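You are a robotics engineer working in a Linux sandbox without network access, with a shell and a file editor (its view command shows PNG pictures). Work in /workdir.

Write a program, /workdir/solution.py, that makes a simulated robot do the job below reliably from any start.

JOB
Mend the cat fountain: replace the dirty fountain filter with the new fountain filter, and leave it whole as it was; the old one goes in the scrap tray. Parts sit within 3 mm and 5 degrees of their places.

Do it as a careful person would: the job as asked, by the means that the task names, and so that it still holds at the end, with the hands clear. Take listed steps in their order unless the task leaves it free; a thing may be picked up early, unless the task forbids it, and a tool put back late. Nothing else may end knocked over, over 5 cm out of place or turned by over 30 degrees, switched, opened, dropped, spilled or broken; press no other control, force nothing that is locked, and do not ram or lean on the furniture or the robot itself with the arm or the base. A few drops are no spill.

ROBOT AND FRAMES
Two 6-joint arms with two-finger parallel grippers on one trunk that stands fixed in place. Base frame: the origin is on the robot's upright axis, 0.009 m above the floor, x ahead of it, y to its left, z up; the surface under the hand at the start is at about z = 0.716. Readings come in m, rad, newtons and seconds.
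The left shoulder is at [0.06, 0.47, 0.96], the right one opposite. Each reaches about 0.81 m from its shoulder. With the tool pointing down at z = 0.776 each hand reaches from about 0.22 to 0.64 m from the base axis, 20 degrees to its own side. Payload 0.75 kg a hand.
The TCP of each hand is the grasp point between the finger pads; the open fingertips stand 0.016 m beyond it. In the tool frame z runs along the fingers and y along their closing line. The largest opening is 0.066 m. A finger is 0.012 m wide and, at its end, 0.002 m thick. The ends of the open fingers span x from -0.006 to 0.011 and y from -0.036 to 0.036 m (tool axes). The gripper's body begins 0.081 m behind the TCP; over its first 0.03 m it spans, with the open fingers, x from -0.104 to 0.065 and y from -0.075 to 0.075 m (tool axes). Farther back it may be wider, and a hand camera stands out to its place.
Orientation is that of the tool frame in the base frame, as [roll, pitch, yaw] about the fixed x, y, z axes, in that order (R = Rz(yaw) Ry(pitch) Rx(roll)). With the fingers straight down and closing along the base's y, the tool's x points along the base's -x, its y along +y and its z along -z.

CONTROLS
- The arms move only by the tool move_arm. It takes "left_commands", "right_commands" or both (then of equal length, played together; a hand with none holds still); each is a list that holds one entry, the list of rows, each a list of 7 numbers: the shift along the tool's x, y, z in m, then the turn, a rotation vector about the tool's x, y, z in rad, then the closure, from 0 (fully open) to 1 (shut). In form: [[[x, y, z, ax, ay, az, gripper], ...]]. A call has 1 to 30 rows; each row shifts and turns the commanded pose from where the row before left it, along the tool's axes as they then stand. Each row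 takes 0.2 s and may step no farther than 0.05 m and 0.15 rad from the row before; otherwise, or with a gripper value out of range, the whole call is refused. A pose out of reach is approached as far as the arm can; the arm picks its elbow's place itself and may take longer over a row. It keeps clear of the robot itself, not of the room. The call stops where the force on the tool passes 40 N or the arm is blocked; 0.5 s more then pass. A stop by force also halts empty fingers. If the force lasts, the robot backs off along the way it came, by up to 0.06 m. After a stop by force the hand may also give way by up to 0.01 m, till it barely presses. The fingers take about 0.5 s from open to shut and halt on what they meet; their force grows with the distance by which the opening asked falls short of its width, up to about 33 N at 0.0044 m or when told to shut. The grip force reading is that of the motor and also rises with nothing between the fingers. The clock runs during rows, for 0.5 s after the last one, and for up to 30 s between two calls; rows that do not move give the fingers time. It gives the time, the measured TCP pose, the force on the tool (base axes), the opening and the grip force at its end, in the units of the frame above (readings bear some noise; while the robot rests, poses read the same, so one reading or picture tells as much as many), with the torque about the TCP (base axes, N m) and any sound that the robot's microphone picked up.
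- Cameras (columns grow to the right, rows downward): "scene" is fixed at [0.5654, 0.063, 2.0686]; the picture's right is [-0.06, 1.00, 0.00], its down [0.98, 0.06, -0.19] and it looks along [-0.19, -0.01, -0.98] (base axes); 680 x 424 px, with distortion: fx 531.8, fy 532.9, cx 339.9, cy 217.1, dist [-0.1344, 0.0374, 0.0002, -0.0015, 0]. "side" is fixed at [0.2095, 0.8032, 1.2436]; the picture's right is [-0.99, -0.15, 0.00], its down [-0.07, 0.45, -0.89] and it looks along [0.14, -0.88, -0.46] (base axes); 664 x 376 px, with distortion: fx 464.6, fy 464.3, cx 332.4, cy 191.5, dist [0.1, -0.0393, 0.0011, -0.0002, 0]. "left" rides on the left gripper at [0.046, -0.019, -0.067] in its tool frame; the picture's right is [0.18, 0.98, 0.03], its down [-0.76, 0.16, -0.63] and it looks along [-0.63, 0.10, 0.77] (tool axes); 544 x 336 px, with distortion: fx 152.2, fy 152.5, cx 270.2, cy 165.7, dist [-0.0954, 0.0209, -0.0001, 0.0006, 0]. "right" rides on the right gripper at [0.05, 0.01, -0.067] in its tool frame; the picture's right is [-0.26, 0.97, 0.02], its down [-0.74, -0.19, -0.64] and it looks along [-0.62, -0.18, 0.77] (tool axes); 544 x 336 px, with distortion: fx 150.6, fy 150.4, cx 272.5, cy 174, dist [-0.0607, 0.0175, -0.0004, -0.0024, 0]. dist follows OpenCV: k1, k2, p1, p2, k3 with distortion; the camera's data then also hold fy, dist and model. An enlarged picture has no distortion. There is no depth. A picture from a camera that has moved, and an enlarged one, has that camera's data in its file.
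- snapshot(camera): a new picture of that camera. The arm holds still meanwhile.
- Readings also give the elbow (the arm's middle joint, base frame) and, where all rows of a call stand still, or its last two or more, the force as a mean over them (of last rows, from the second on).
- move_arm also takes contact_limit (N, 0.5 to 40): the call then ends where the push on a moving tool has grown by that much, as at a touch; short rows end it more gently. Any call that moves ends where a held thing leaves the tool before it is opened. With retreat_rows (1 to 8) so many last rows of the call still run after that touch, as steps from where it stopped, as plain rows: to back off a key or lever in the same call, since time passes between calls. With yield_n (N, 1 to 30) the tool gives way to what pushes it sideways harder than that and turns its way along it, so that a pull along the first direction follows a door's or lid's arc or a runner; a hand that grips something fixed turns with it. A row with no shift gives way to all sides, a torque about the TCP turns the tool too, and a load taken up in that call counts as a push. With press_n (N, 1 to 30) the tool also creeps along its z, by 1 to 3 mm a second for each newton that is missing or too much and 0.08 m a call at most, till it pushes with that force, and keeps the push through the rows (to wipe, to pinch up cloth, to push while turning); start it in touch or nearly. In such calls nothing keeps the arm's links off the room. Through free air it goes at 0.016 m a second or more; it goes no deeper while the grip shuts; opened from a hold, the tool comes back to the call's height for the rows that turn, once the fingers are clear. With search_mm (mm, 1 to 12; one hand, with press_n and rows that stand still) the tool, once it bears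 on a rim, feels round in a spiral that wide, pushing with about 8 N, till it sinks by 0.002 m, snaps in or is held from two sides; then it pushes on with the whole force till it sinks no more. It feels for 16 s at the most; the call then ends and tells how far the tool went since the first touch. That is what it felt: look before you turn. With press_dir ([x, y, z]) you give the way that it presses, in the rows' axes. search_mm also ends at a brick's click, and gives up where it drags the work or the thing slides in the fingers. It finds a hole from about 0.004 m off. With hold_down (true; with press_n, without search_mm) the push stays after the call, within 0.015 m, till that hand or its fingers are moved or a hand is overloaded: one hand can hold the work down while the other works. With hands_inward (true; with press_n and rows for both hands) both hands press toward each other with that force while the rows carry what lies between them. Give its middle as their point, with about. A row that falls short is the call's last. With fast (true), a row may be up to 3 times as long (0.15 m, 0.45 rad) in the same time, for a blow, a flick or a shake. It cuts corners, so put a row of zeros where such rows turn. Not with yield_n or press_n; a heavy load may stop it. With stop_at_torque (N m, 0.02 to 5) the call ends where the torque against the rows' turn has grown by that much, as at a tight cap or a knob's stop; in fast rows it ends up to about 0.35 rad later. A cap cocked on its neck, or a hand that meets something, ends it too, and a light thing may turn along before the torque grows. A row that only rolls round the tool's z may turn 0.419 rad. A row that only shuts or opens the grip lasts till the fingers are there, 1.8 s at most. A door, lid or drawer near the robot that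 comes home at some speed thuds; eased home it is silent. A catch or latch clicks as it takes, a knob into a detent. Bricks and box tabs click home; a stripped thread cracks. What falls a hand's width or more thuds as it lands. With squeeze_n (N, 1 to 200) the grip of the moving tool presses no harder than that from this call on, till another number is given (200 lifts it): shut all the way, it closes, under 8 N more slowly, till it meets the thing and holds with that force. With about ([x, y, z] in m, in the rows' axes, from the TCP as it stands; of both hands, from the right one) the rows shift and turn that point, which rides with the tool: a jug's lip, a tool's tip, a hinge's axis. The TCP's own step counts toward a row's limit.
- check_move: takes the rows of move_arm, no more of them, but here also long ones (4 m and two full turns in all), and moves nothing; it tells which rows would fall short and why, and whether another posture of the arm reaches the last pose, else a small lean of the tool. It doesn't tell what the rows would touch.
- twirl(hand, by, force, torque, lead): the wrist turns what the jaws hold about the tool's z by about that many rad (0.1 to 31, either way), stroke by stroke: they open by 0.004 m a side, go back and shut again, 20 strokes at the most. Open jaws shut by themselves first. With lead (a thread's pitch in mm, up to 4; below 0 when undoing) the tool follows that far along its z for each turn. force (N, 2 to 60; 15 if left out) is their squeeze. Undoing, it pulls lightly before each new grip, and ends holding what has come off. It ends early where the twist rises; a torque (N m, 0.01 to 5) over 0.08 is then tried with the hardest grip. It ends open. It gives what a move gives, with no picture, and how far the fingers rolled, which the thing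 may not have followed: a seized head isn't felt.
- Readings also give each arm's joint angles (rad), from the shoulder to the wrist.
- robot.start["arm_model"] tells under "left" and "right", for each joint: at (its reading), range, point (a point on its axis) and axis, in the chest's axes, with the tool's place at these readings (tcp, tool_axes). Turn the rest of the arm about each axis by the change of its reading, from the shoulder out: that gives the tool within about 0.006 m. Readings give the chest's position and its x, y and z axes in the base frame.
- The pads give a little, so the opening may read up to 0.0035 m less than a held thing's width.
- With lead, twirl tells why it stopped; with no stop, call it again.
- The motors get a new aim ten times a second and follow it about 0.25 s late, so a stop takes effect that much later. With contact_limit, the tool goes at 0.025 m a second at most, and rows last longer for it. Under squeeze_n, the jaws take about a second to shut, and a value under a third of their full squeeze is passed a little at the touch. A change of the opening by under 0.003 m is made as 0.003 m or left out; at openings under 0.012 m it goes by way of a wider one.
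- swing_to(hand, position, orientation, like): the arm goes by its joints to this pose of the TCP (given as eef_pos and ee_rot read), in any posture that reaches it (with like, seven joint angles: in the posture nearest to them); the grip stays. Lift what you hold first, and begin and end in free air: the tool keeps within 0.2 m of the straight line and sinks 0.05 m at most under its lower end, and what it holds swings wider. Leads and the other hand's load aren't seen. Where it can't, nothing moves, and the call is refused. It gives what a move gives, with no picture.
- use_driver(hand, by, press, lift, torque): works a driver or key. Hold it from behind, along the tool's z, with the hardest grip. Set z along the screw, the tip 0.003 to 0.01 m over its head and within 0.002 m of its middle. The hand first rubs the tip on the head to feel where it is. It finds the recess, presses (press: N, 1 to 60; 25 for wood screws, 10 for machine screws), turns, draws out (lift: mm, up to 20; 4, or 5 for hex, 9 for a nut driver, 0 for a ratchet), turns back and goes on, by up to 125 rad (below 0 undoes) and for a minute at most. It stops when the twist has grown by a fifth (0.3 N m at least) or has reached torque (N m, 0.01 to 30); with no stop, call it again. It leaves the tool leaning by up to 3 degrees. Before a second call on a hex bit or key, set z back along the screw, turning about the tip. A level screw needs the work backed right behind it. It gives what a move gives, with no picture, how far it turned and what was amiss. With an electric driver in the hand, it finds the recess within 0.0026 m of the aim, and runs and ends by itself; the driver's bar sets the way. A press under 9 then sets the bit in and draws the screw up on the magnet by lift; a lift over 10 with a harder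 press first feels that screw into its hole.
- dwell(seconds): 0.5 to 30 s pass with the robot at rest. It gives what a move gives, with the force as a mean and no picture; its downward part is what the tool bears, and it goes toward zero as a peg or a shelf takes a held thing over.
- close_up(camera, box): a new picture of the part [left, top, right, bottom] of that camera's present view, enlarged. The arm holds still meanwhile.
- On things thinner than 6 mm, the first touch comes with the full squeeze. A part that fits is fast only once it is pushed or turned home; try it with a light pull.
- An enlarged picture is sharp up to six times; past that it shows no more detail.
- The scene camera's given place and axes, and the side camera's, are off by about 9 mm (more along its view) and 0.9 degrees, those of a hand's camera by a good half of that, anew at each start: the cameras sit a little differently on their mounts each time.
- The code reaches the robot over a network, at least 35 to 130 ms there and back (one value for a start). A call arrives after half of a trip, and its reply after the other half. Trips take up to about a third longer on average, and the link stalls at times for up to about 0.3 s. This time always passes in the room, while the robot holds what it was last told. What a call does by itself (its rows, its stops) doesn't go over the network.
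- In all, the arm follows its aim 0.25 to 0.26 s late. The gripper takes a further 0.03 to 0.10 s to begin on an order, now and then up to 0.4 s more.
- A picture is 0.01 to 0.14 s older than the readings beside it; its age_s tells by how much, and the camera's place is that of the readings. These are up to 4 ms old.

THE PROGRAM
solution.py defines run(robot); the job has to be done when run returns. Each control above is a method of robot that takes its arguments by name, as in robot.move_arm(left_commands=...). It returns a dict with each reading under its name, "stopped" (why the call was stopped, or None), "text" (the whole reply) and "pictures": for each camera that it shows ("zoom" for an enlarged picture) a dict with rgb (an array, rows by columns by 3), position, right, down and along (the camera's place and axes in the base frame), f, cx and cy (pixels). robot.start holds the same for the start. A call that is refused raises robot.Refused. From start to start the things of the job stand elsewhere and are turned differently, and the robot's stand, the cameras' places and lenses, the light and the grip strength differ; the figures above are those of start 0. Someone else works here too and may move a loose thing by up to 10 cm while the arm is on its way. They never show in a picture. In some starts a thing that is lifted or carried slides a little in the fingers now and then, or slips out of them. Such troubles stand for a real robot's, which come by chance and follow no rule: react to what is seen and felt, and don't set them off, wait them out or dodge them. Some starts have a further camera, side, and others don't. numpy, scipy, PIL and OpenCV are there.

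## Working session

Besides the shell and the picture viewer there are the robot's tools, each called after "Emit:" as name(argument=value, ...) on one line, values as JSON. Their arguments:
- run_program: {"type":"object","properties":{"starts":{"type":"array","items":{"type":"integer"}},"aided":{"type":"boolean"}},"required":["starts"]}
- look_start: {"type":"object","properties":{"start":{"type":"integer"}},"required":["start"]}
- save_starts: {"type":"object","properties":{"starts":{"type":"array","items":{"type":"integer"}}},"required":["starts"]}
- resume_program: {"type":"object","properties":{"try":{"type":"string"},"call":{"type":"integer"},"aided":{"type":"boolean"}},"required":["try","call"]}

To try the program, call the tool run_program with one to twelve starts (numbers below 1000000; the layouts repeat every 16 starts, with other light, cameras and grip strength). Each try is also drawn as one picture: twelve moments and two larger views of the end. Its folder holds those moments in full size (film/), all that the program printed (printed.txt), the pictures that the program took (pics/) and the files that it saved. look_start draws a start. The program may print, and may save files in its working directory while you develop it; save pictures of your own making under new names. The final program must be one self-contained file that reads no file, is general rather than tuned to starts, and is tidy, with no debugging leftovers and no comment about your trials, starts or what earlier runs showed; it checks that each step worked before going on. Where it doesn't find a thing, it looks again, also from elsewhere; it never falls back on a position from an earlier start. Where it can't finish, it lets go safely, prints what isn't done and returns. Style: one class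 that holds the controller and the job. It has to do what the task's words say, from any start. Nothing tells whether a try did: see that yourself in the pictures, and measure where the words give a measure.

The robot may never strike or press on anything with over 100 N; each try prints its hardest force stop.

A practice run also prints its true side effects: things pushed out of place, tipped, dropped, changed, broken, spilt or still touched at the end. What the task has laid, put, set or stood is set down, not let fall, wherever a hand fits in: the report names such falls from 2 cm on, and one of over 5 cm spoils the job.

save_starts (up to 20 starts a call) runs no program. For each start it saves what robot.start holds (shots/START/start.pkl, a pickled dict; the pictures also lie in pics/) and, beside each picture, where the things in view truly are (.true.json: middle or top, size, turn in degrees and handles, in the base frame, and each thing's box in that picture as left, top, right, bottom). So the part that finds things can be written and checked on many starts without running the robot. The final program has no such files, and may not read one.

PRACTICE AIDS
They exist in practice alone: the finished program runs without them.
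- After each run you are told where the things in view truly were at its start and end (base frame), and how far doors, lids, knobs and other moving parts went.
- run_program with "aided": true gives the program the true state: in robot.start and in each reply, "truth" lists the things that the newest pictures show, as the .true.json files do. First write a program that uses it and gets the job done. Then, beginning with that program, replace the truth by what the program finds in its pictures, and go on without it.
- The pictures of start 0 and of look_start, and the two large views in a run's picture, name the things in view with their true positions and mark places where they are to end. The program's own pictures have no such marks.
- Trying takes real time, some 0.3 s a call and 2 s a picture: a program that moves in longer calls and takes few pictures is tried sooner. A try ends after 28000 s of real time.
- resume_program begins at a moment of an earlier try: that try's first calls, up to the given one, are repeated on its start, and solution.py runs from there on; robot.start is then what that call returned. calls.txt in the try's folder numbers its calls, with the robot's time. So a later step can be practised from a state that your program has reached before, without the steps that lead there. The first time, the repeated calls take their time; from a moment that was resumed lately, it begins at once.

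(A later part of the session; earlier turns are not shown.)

View /workdir/v/scene0.png

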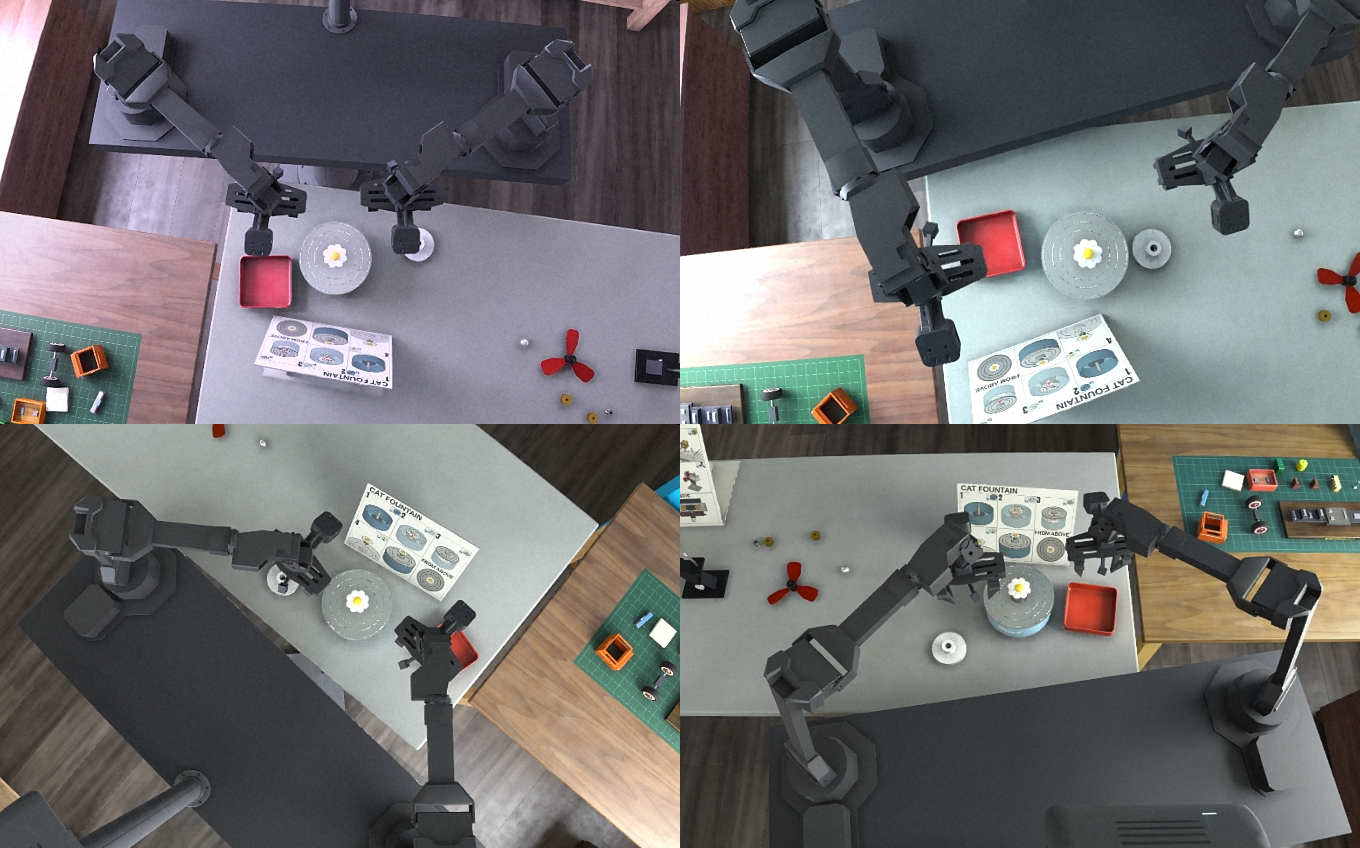

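View /workdir/v/scene1.png

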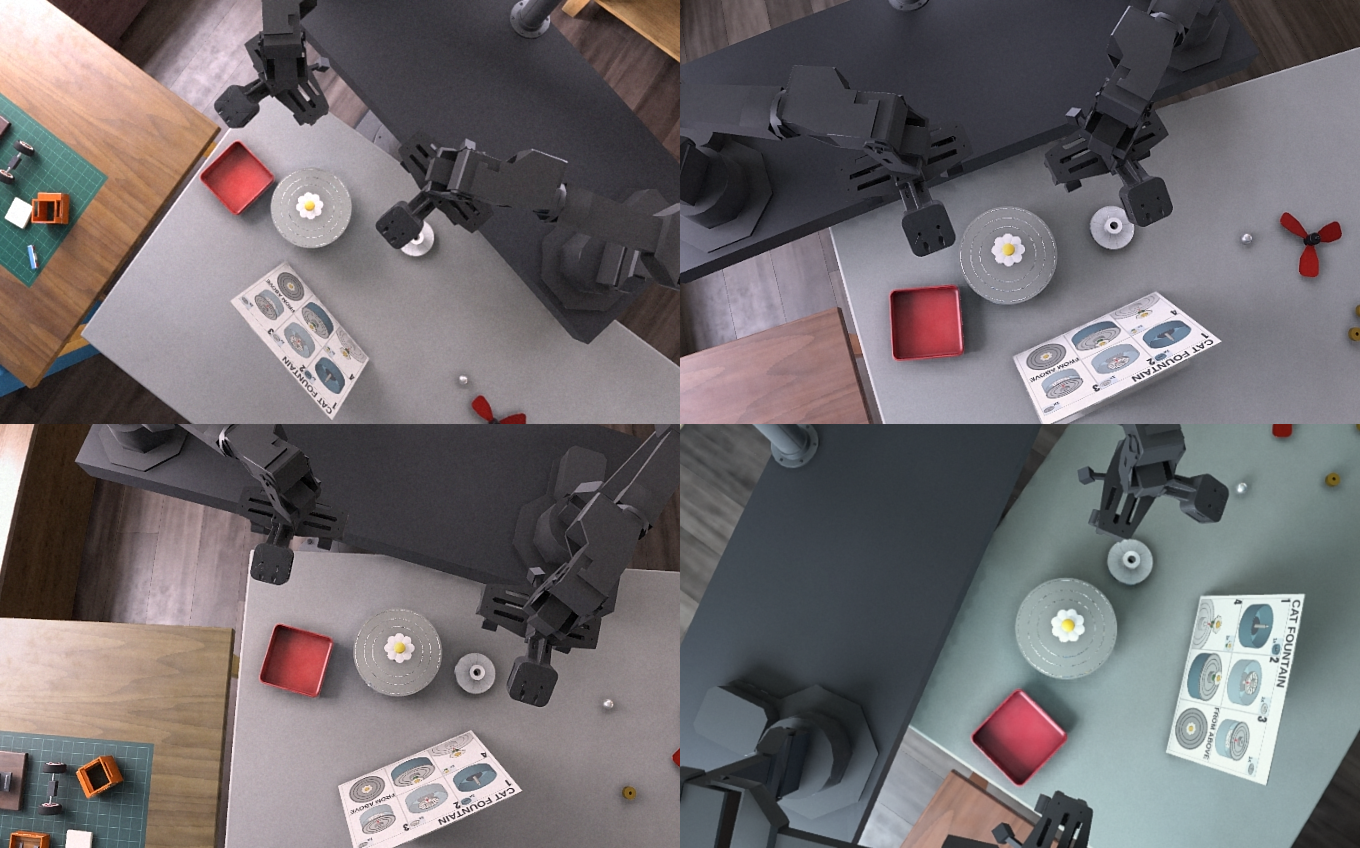

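View /workdir/v/scene2.png

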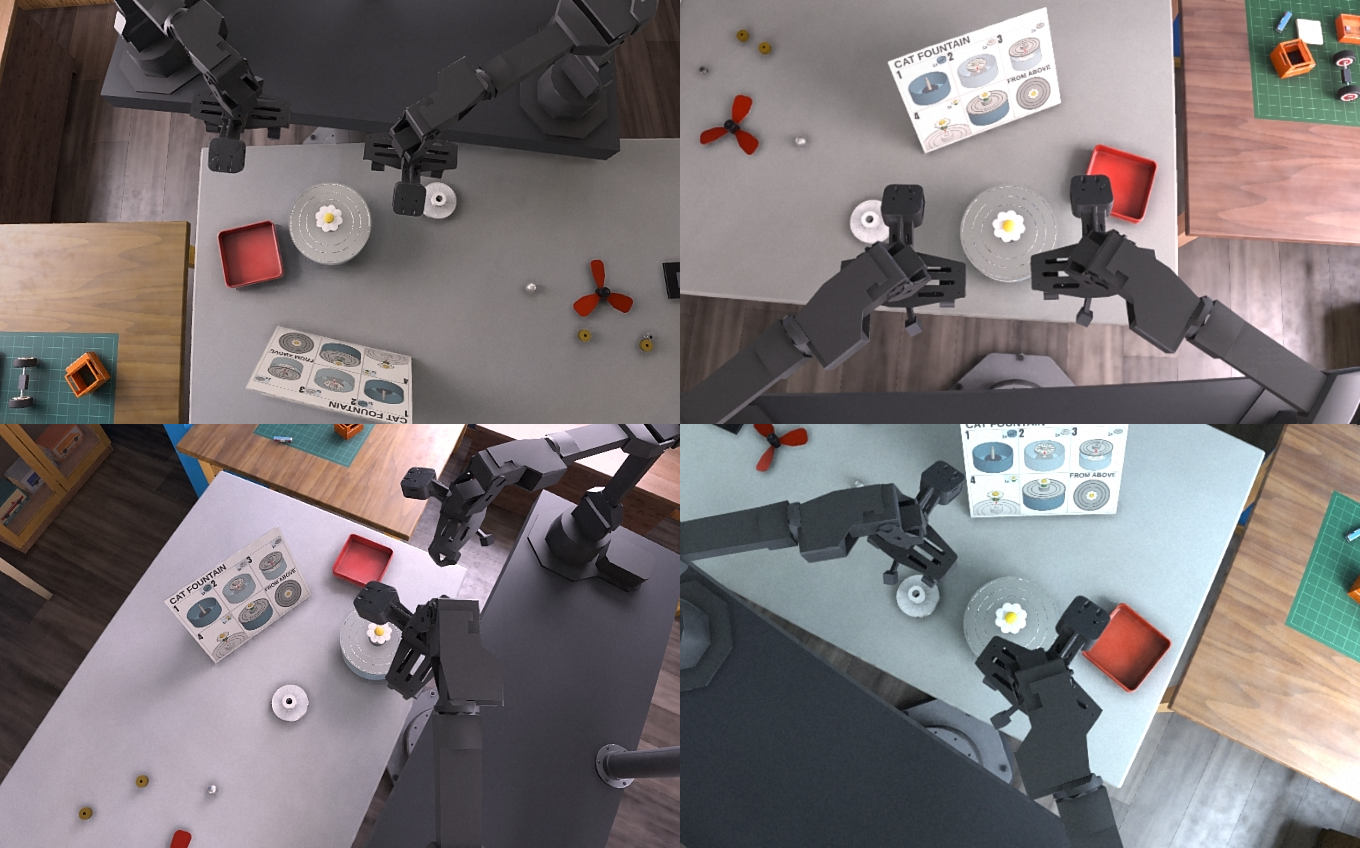

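View /workdir/v/scene3.png

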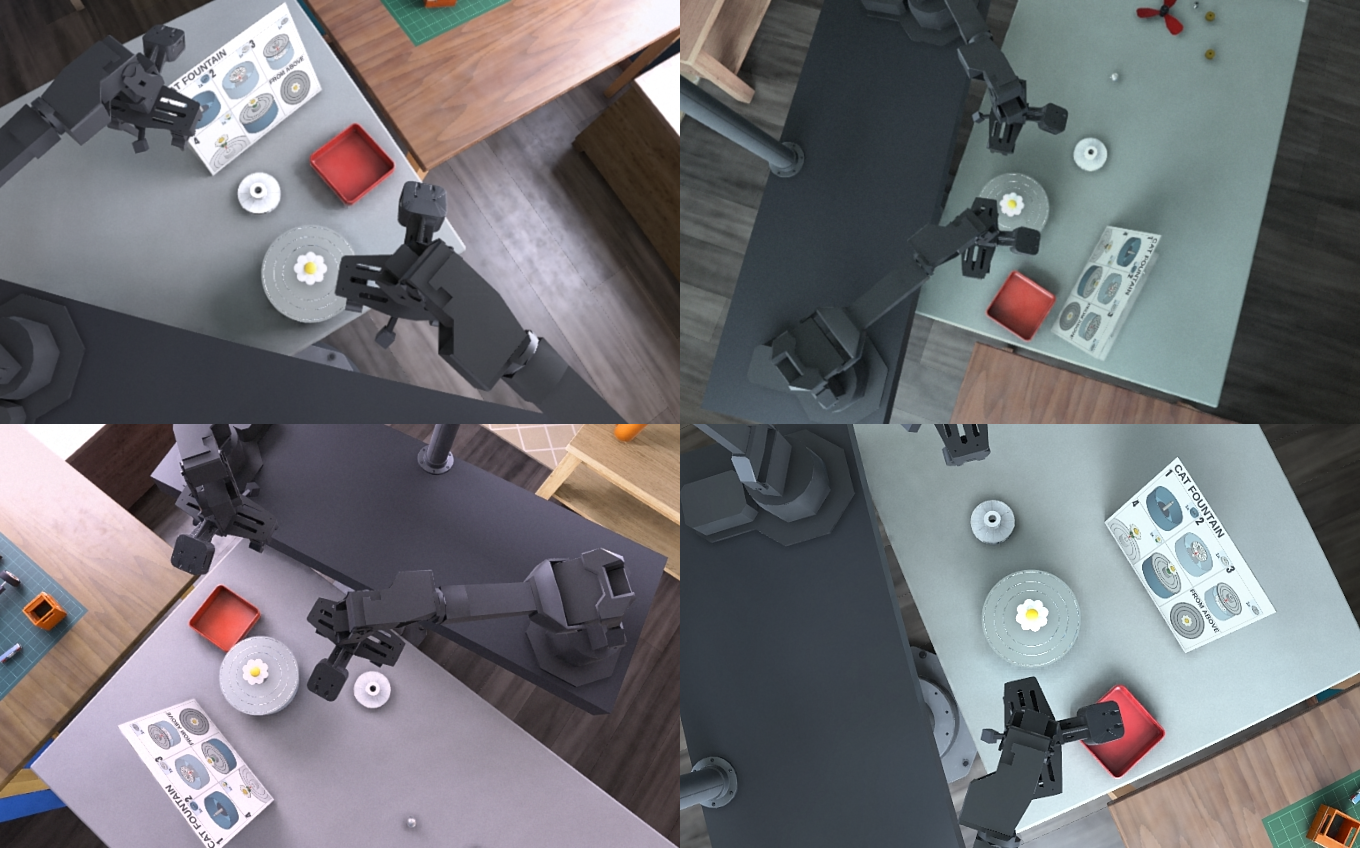

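```bash
cd /workdir && cat > solution.py <<'EOF'
import numpy as np
def run(robot):
    s=robot.start
    print(s['truth'])
    import json
    def proj(p,P):
        import cv2
        R=np.array([p['right'],p['down'],p['along']]); q=R@(np.array(P)-p['position'])
        K=np.array([[p['f'],0,p['cx']],[0,p['fy'],p['cy']],[0,0,1]])
        uv,_=cv2.projectPoints(q[None],np.zeros(3),np.zeros(3),K,np.array(p['dist'])); return uv.ravel(),q[2]
    T={t['name']:t for t in (s['truth']['things'] if isinstance(s['truth'],dict) else s['truth'])}
    for cam in ['scene','side']:
        p=s['pictures'][cam]
        for n,r in [('leaflet',0.17),('fountain cover',0.11),('flower spout',0.05),('new fountain filter',0.06)]:
            if n not in T: continue
            uv,d=proj(p,T[n]['centre']); h=r/d*p['f']
            H,W=p['rgb'].shape[:2]
            box=[int(max(0,uv[0]-h)),int(max(0,uv[1]-h*.8)),int(min(W,uv[0]+h)),int(min(H,uv[1]+h*.8))]
            o=robot.close_up(camera=cam,box=box)
            z=o['pictures']['zoom']
            print(cam,n,box,o['text'],{k:(v if k!='rgb' else v.shape) for k,v in z.items()})
    print(o.keys())
EOF
```

```text
(no output)
```

Emit:
run_program(starts=[9], aided=true)

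```text
start 9: the program ran to its end; ended at 1 s after 6 calls; force stops 0; side effects: none; picture: runs/002_start9/film.png
truly, at the start (base frame, m): cat fountain basin middle [0.453, -0.004, 0.786], turned -104.0 degrees; new fountain filter middle [0.497, 0.264, 0.746], turned 140.0 degrees; fountain cover middle [0.453, -0.004, 0.815], turned -104.0 degrees; flower spout middle [0.453, -0.004, 0.844], turned -104.0 degrees; scrap top [0.555, -0.221, 0.737], turned -110.0 degrees; scrap tray middle [0.555, -0.221, 0.748], turned -110.0 degrees
truly, at the end (base frame, m): cat fountain basin middle [0.453, -0.004, 0.786], turned -104.0 degrees; new fountain filter middle [0.497, 0.264, 0.746], turned 140.0 degrees; fountain cover middle [0.453, -0.004, 0.815], turned -104.0 degrees; flower spout middle [0.453, -0.004, 0.844], turned -104.0 degrees; scrap top [0.555, -0.221, 0.737], turned -110.0 degrees; scrap tray middle [0.555, -0.221, 0.748], turned -110.0 degrees
55, 0.055, 0.032], 'yaw': -104.0, 'tilt': 0, 'foot_top_z': [0.828, 0.86]}, {'name': 'scrap', 'top': [0.555, -0.221, 0.737], 'size': [0.124, 0.124], 'yaw': -110.0}, {'name': 'scrap tray', 'centre': [0.555, -0.221, 0.748], 'size': [0.13, 0.13, 0.03], 'yaw': -110.0, 'tilt': 0, 'foot_top_z': [0.733, 0.763]}]
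scene fountain cover [270, 173, 392, 271] 4.30 times; it has an f, cx and cy of its own {'position': array([ 0.2484, -0.013 ,  1.7284]), 'right': array([-0.0406, -0.9992,  0.    ]), 'down': array([-0.971 ,  0.0394, -0.2356]), 'along': array([ 0.2354, -0.0096, -0.9718]), 'f': 2244.1, 'cx': 383.5, 'cy': 172.9, 'age_s': 0.036, 'rgb': (423, 680, 3)}
scene flower spout [302, 195, 359, 241] 9.20 times; it has an f, cx and cy of its own {'position': array([ 0.2484, -0.013 ,  1.7284]), 'right': array([-0.0406, -0.9992,  0.    ]), 'down': array([-0.971 ,  0.0394, -0.2356]), 'along': array([ 0.2354, -0.0096, -0.9718]), 'f': 4797.8, 'cx': 436.8, 'cy': 166.4, 'age_s': 0.035, 'rgb': (423, 680, 3)}
scene new fountain filter [163, 188, 225, 238] 8.35 times; it has an f, cx and cy of its own {'position': array([ 0.2484, -0.013 ,  1.7284]), 'right': array([-0.0406, -0.9992,  0.    ]), 'down': array([-0.971 ,  0.0394, -0.2356]), 'along': array([ 0.2354, -0.0096, -0.9718]), 'f': 4353.4, 'cx': 1582.1, 'cy': 212.0, 'age_s': 0.045, 'rgb': (423, 680, 3)}
side fountain cover [272, 185, 402, 289] 3.63 times; it has an f, cx and cy of its own {'position': array([-0.1687,  0.421 ,  1.2378]), 'right': array([-0.5673, -0.8235,  0.    ]), 'down': array([-0.3413,  0.2351, -0.9101]), 'along': array([ 0.7495, -0.5163, -0.4144]), 'f': 1844.9, 'cx': 339.3, 'cy': 35.1, 'age_s': 0.028, 'rgb': (377, 664, 3)}
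side flower spout [307, 198, 367, 246] 7.86 times; it has an f, cx and cy of its own {'position': array([-0.1687,  0.421 ,  1.2378]), 'right': array([-0.5673, -0.8235,  0.    ]), 'down': array([-0.3413,  0.2351, -0.9101]), 'along': array([ 0.7495, -0.5163, -0.4144]), 'f': 3994.1, 'cx': 347.6, 'cy': -26.4, 'age_s': 0.028, 'rgb': (377, 664, 3)}
side new fountain filter [137, 283, 214, 346] 6.03 times; it has an f, cx and cy of its own {'position': array([-0.1687,  0.421 ,  1.2378]), 'right': array([-0.5673, -0.8235,  0.    ]), 'down': array([-0.3413,  0.2351, -0.9101]), 'along': array([ 0.7495, -0.5163, -0.4144]), 'f': 3066.0, 'cx': 1305.3, 'cy': -525.8, 'age_s': 0.038, 'rgb': (377, 664, 3)}
dict_keys(['stopped', 'text', '6.03 times; it has an f, cx and cy of its own', 'truth', 'pictures'])
```

```bash
cd /workdir && ls runs/* runs/002_start9/pics; cat runs/002_start9/calls.txt; cat > mont.py <<'EOF'
import sys
from PIL import Image, ImageDraw
import os
def mont(out, files, cols=2, scale=1.0):
    ims=[Image.open(f).convert('RGB') for f in files]
    w=int(max(i.size[0] for i in ims)*scale); h=int(max(i.size[1] for i in ims)*scale)
    W=Image.new('RGB',(w*cols,h*((len(ims)+cols-1)//cols)))
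    for k,i in enumerate(ims):
        i=i.resize((int(i.size[0]*scale),int(i.size[1]*scale)),Image.LANCZOS)
        ImageDraw.Draw(i).text((2,2),files[k][-34:],fill=(255,255,0))
        W.paste(i,((k%cols)*w,(k//cols)*h))
    W.save(out)
if __name__=='__main__':
    mont(sys.argv[1],sys.argv[4:],int(sys.argv[2]),float(sys.argv[3]))
EOF
python3 mont.py v/a.png 2 1 runs/002_start9/pics/*zoom.png
```

```text
runs/002_start9:
calls.txt
film
film.png
pics
printed.txt
solution.py

runs/002_start9/pics:
000_left.json
000_left.png
000_right.json
000_right.png
000_scene.json
000_scene.png
000_side.json
000_side.png
001_zoom.json
001_zoom.png
002_zoom.json
002_zoom.png
003_zoom.json
003_zoom.png
004_zoom.json
004_zoom.png
005_zoom.json
005_zoom.png
006_zoom.json
006_zoom.png
1 0.1 s close_up
2 0.2 s close_up
3 0.3 s close_up
4 0.4 s close_up
5 0.5 s close_up
6 0.7 s close_up
```

View /workdir/v/a.png

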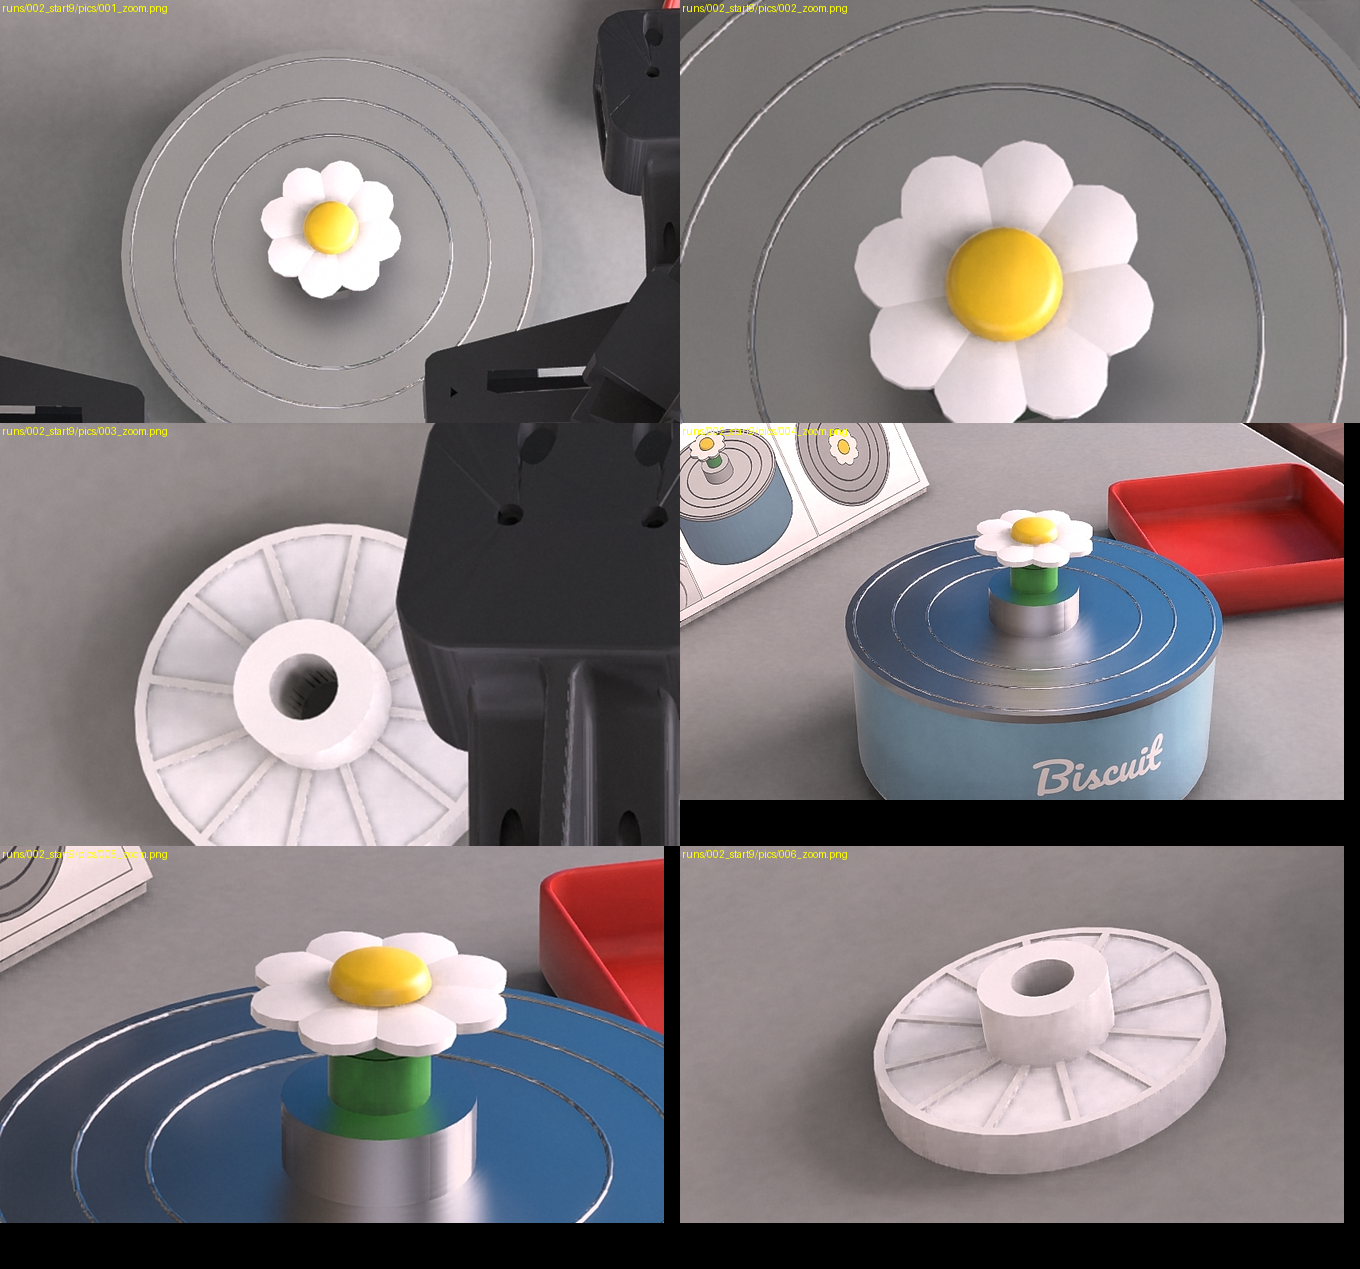

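```bash
cd /workdir && cat > solution.py <<'EOF'
import numpy as np
def run(robot):
    for box in ([205,5,385,155],[215,55,285,115],[260,40,330,100],[305,20,375,80],[230,100,300,155],[275,80,345,135]):
        o=robot.close_up(camera='scene',box=box)
    for c in ['left','right']:
        o=robot.close_up(camera=c,box=[172,66,372,226]); print(o['text'],{k:(v if k!='rgb' else v.shape) for k,v in o['pictures']['zoom'].items()})
EOF
```

```text
(no output)
```

Emit:
run_program(starts=[9], aided=true)

```text
start 9: the program ran to its end; ended at 1 s after 8 calls; force stops 0; side effects: none; picture: runs/003_start9/film.png
truly, at the start (base frame, m): cat fountain basin middle [0.453, -0.004, 0.786], turned -104.0 degrees; new fountain filter middle [0.497, 0.264, 0.746], turned 140.0 degrees; fountain cover middle [0.453, -0.004, 0.815], turned -104.0 degrees; flower spout middle [0.453, -0.004, 0.844], turned -104.0 degrees; scrap top [0.555, -0.221, 0.737], turned -110.0 degrees; scrap tray middle [0.555, -0.221, 0.748], turned -110.0 degrees
truly, at the end (base frame, m): cat fountain basin middle [0.453, -0.004, 0.786], turned -104.0 degrees; new fountain filter middle [0.497, 0.264, 0.746], turned 140.0 degrees; fountain cover middle [0.453, -0.004, 0.815], turned -104.0 degrees; flower spout middle [0.453, -0.004, 0.844], turned -104.0 degrees; scrap top [0.555, -0.221, 0.737], turned -110.0 degrees; scrap tray middle [0.555, -0.221, 0.748], turned -110.0 degrees
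1.98 times; it has an f, cx and cy of its own {'position': array([0.286 , 0.1074, 1.0828]), 'right': array([-0.2751,  0.9598, -0.0561]), 'down': array([0.7227, 0.2449, 0.6464]), 'along': array([ 0.6341,  0.1372, -0.761 ]), 'f': 262.8, 'cx': 274.3, 'cy': 200.3, 'age_s': 0.028, 'rgb': (333, 544, 3)}
2.01 times; it has an f, cx and cy of its own {'position': array([ 0.2914, -0.0948,  1.0849]), 'right': array([ 0.3629,  0.9318, -0.0014]), 'down': array([ 0.7861, -0.3053,  0.5375]), 'along': array([ 0.5004, -0.1962, -0.8433]), 'f': 357.8, 'cx': 260.1, 'cy': 204.9, 'age_s': 0.034, 'rgb': (333, 544, 3)}
```

```bash
cd /workdir && python3 mont.py v/a.png 2 1 runs/003_start9/pics/*zoom.png
```

```text
(no output)
```

View /workdir/v/a.png

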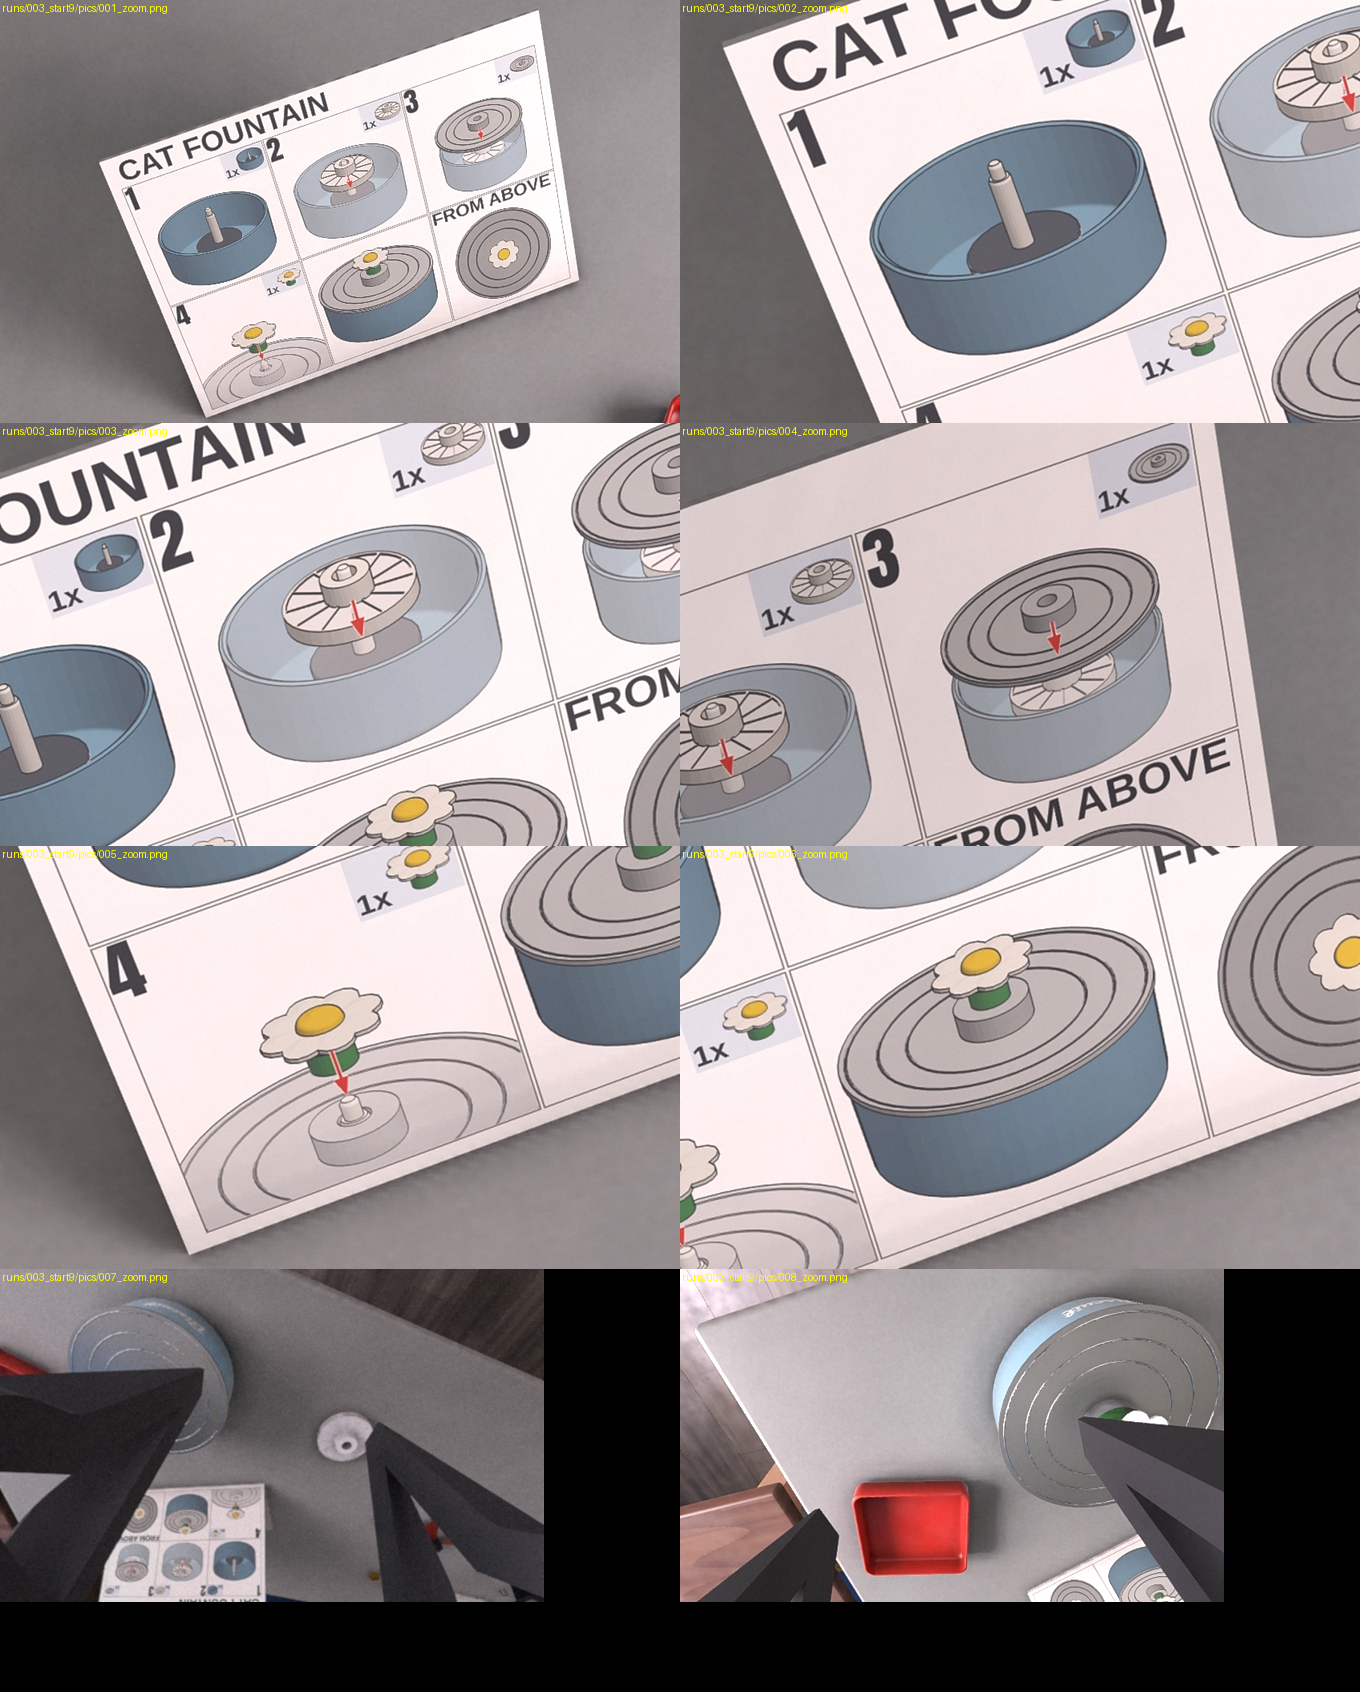

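```bash
cd /workdir && python3 -c "
import pickle,json,numpy as np
from scipy.spatial.transform import Rotation as Ro
np.set_printoptions(precision=3,suppress=True,linewidth=200)
for s in range(16):
    d=pickle.load(open(f'shots/{s}/start.pkl','rb'))
    T={o['name']:o for o in json.load(open(f'shots/{s}/pics/000_scene.true.json'))['things']}
    for h in ['left','right']:
        sh=np.array(d['arm_model'][h]['point'][1])+d['chest position']
        R=Ro.from_euler('xyz',d[h+'_ee_rot']).as_matrix(); p=d['pictures'][h]
        ds=[np.hypot(*(np.array(T[n]['centre'][:2])-sh[:2])) for n in ['cat fountain basin','new fountain filter','scrap tray']]
        print(s,h[0],sh,np.array(ds),R.T@(p['position']-d[h+'_eef_pos']),R.T@p['along'],p['f'],p['rgb'].shape[:2],p['dist'][:2],p['model'])
"; python3 mont.py v/a.png 3 1 shots/{1,2,3,4,5,6}/pics/000_{left,right}.png
```

```text
0 l [0.06 0.47 0.96] [0.556 0.369 0.733] [ 0.046 -0.019 -0.066] [-0.625  0.098  0.774] 152.2 (336, 544) [-0.095  0.021] radial
0 r [ 0.06 -0.47  0.96] [0.614 0.769 0.534] [ 0.05   0.01  -0.067] [-0.616 -0.181  0.766] 150.6 (336, 544) [-0.061  0.018] radial
1 l [0.06 0.47 0.96] [0.724 0.617 0.851] [ 0.056 -0.012 -0.068] [-0.564  0.121  0.817] 166.7 (336, 544) [-0.12   0.024] radial
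1 r [ 0.06 -0.47  0.96] [0.493 0.622 0.328] [ 0.05   0.01  -0.069] [-0.621 -0.134  0.772] 144.9 (336, 544) [-0.046  0.014] radial
2 l [0.06 0.47 0.96] [0.552 0.356 0.797] [ 0.048 -0.009 -0.064] [-0.564  0.114  0.818] 165.2 (336, 544) [-0.045  0.001] radial
2 r [ 0.06 -0.47  0.96] [0.596 0.734 0.477] [ 0.055  0.008 -0.069] [-0.622 -0.19   0.759] 239.0 (336, 544) [-0.057 -0.005] radial
3 l [0.06 0.47 0.96] [0.596 0.396 0.73 ] [ 0.047 -0.016 -0.068] [-0.576  0.11   0.81 ] 165.8 (336, 544) [-0.047  0.024] radial
3 r [ 0.06 -0.47  0.96] [0.594 0.717 0.437] [ 0.048  0.009 -0.068] [-0.566 -0.099  0.819] 131.1 (336, 544) [-0.071  0.01 ] radial
4 l [0.06 0.47 0.96] [0.601 0.356 0.79 ] [ 0.048 -0.012 -0.066] [-0.557  0.198  0.806] 138.8 (336, 544) [-0.073  0.009] radial
4 r [ 0.06 -0.47  0.96] [0.588 0.705 0.533] [ 0.048  0.006 -0.068] [-0.631 -0.174  0.756] 155.0 (336, 544) [-0.103  0.018] radial
5 l [0.06 0.47 0.96] [0.568 0.413 0.753] [ 0.05  -0.011 -0.064] [-0.586  0.121  0.801] 168.4 (336, 544) [-0.085  0.028] radial
5 r [ 0.06 -0.47  0.96] [0.542 0.738 0.442] [ 0.055  0.009 -0.065] [-0.52  -0.18   0.835] 158.4 (336, 544) [-0.115  0.018] radial
6 l [0.06 0.47 0.96] [0.414 0.317 0.603] [ 0.054 -0.019 -0.069] [-0.57   0.163  0.805] 147.4 (336, 544) [-0.073  0.017] radial
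6 r [ 0.06 -0.47  0.96] [0.745 0.9   0.615] [ 0.049  0.009 -0.065] [-0.561 -0.106  0.821] 187.8 (336, 544) [-0.101  0.041] radial
7 l [0.06 0.47 0.96] [0.657 0.551 0.848] [ 0.054 -0.013 -0.067] [-0.565  0.099  0.819] 158.4 (336, 544) [-0.06  0.02] radial
7 r [ 0.06 -0.47  0.96] [0.47  0.646 0.34 ] [ 0.058  0.008 -0.068] [-0.533 -0.207  0.821] 207.9 (336, 544) [-0.058  0.   ] radial
8 l [0.06 0.47 0.96] [0.605 0.362 0.794] [ 0.051 -0.01  -0.065] [-0.526  0.111  0.843] 227.0 (336, 544) [-0.043 -0.005] radial
8 r [ 0.06 -0.47  0.96] [0.566 0.728 0.51 ] [ 0.053  0.013 -0.069] [-0.648 -0.108  0.754] 172.7 (336, 544) [-0.115  0.033] radial
9 l [0.06 0.47 0.96] [0.616 0.483 0.85 ] [ 0.045 -0.019 -0.064] [-0.64   0.131  0.757] 133.0 (336, 544) [-0.058  0.011] radial
9 r [ 0.06 -0.47  0.96] [0.609 0.854 0.554] [ 0.046  0.014 -0.066] [-0.505 -0.186  0.843] 178.3 (336, 544) [-0.081  0.033] radial
10 l [0.06 0.47 0.96] [0.568 0.486 0.806] [ 0.05  -0.013 -0.066] [-0.537  0.207  0.818] 153.1 (336, 544) [-0.093  0.02 ] radial
10 r [ 0.06 -0.47  0.96] [0.554 0.8   0.523] [ 0.052  0.007 -0.069] [-0.591 -0.213  0.778] 162.5 (336, 544) [-0.109  0.027] radial
11 l [0.06 0.47 0.96] [0.62  0.441 0.84 ] [ 0.049 -0.017 -0.065] [-0.583  0.148  0.799] 175.7 (336, 544) [-0.102  0.035] radial
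11 r [ 0.06 -0.47  0.96] [0.57  0.712 0.509] [ 0.048  0.013 -0.07 ] [-0.538 -0.107  0.836] 132.5 (336, 544) [-0.079  0.01 ] radial
12 l [0.06 0.47 0.96] [0.517 0.509 0.697] [ 0.053 -0.019 -0.066] [-0.526  0.206  0.825] 253.6 (336, 544) [-0.065 -0.005] radial
12 r [ 0.06 -0.47  0.96] [0.564 0.76  0.696] [ 0.045  0.016 -0.065] [-0.608 -0.19   0.771] 139.6 (336, 544) [-0.055  0.012] radial
13 l [0.06 0.47 0.96] [0.561 0.54  0.787] [ 0.046 -0.007 -0.065] [-0.617  0.136  0.775] 147.6 (336, 544) [-0.102  0.01 ] radial
13 r [ 0.06 -0.47  0.96] [0.554 0.806 0.437] [ 0.05   0.011 -0.065] [-0.617 -0.137  0.775] 158.1 (336, 544) [-0.107  0.021] radial
14 l [0.06 0.47 0.96] [0.708 0.457 0.806] [ 0.052 -0.016 -0.066] [-0.617  0.234  0.752] 160.2 (336, 544) [-0.103  0.025] radial
14 r [ 0.06 -0.47  0.96] [0.545 0.672 0.385] [ 0.053  0.008 -0.066] [-0.495 -0.198  0.846] 142.0 (336, 544) [-0.044  0.014] radial
15 l [0.06 0.47 0.96] [0.486 0.354 0.735] [ 0.055 -0.011 -0.068] [-0.639  0.156  0.753] 145.0 (336, 544) [-0.082  0.015] radial
15 r [ 0.06 -0.47  0.96] [0.688 0.872 0.568] [ 0.043  0.018 -0.064] [-0.551 -0.168  0.817] 165.8 (336, 544) [-0.101  0.028] radial
```

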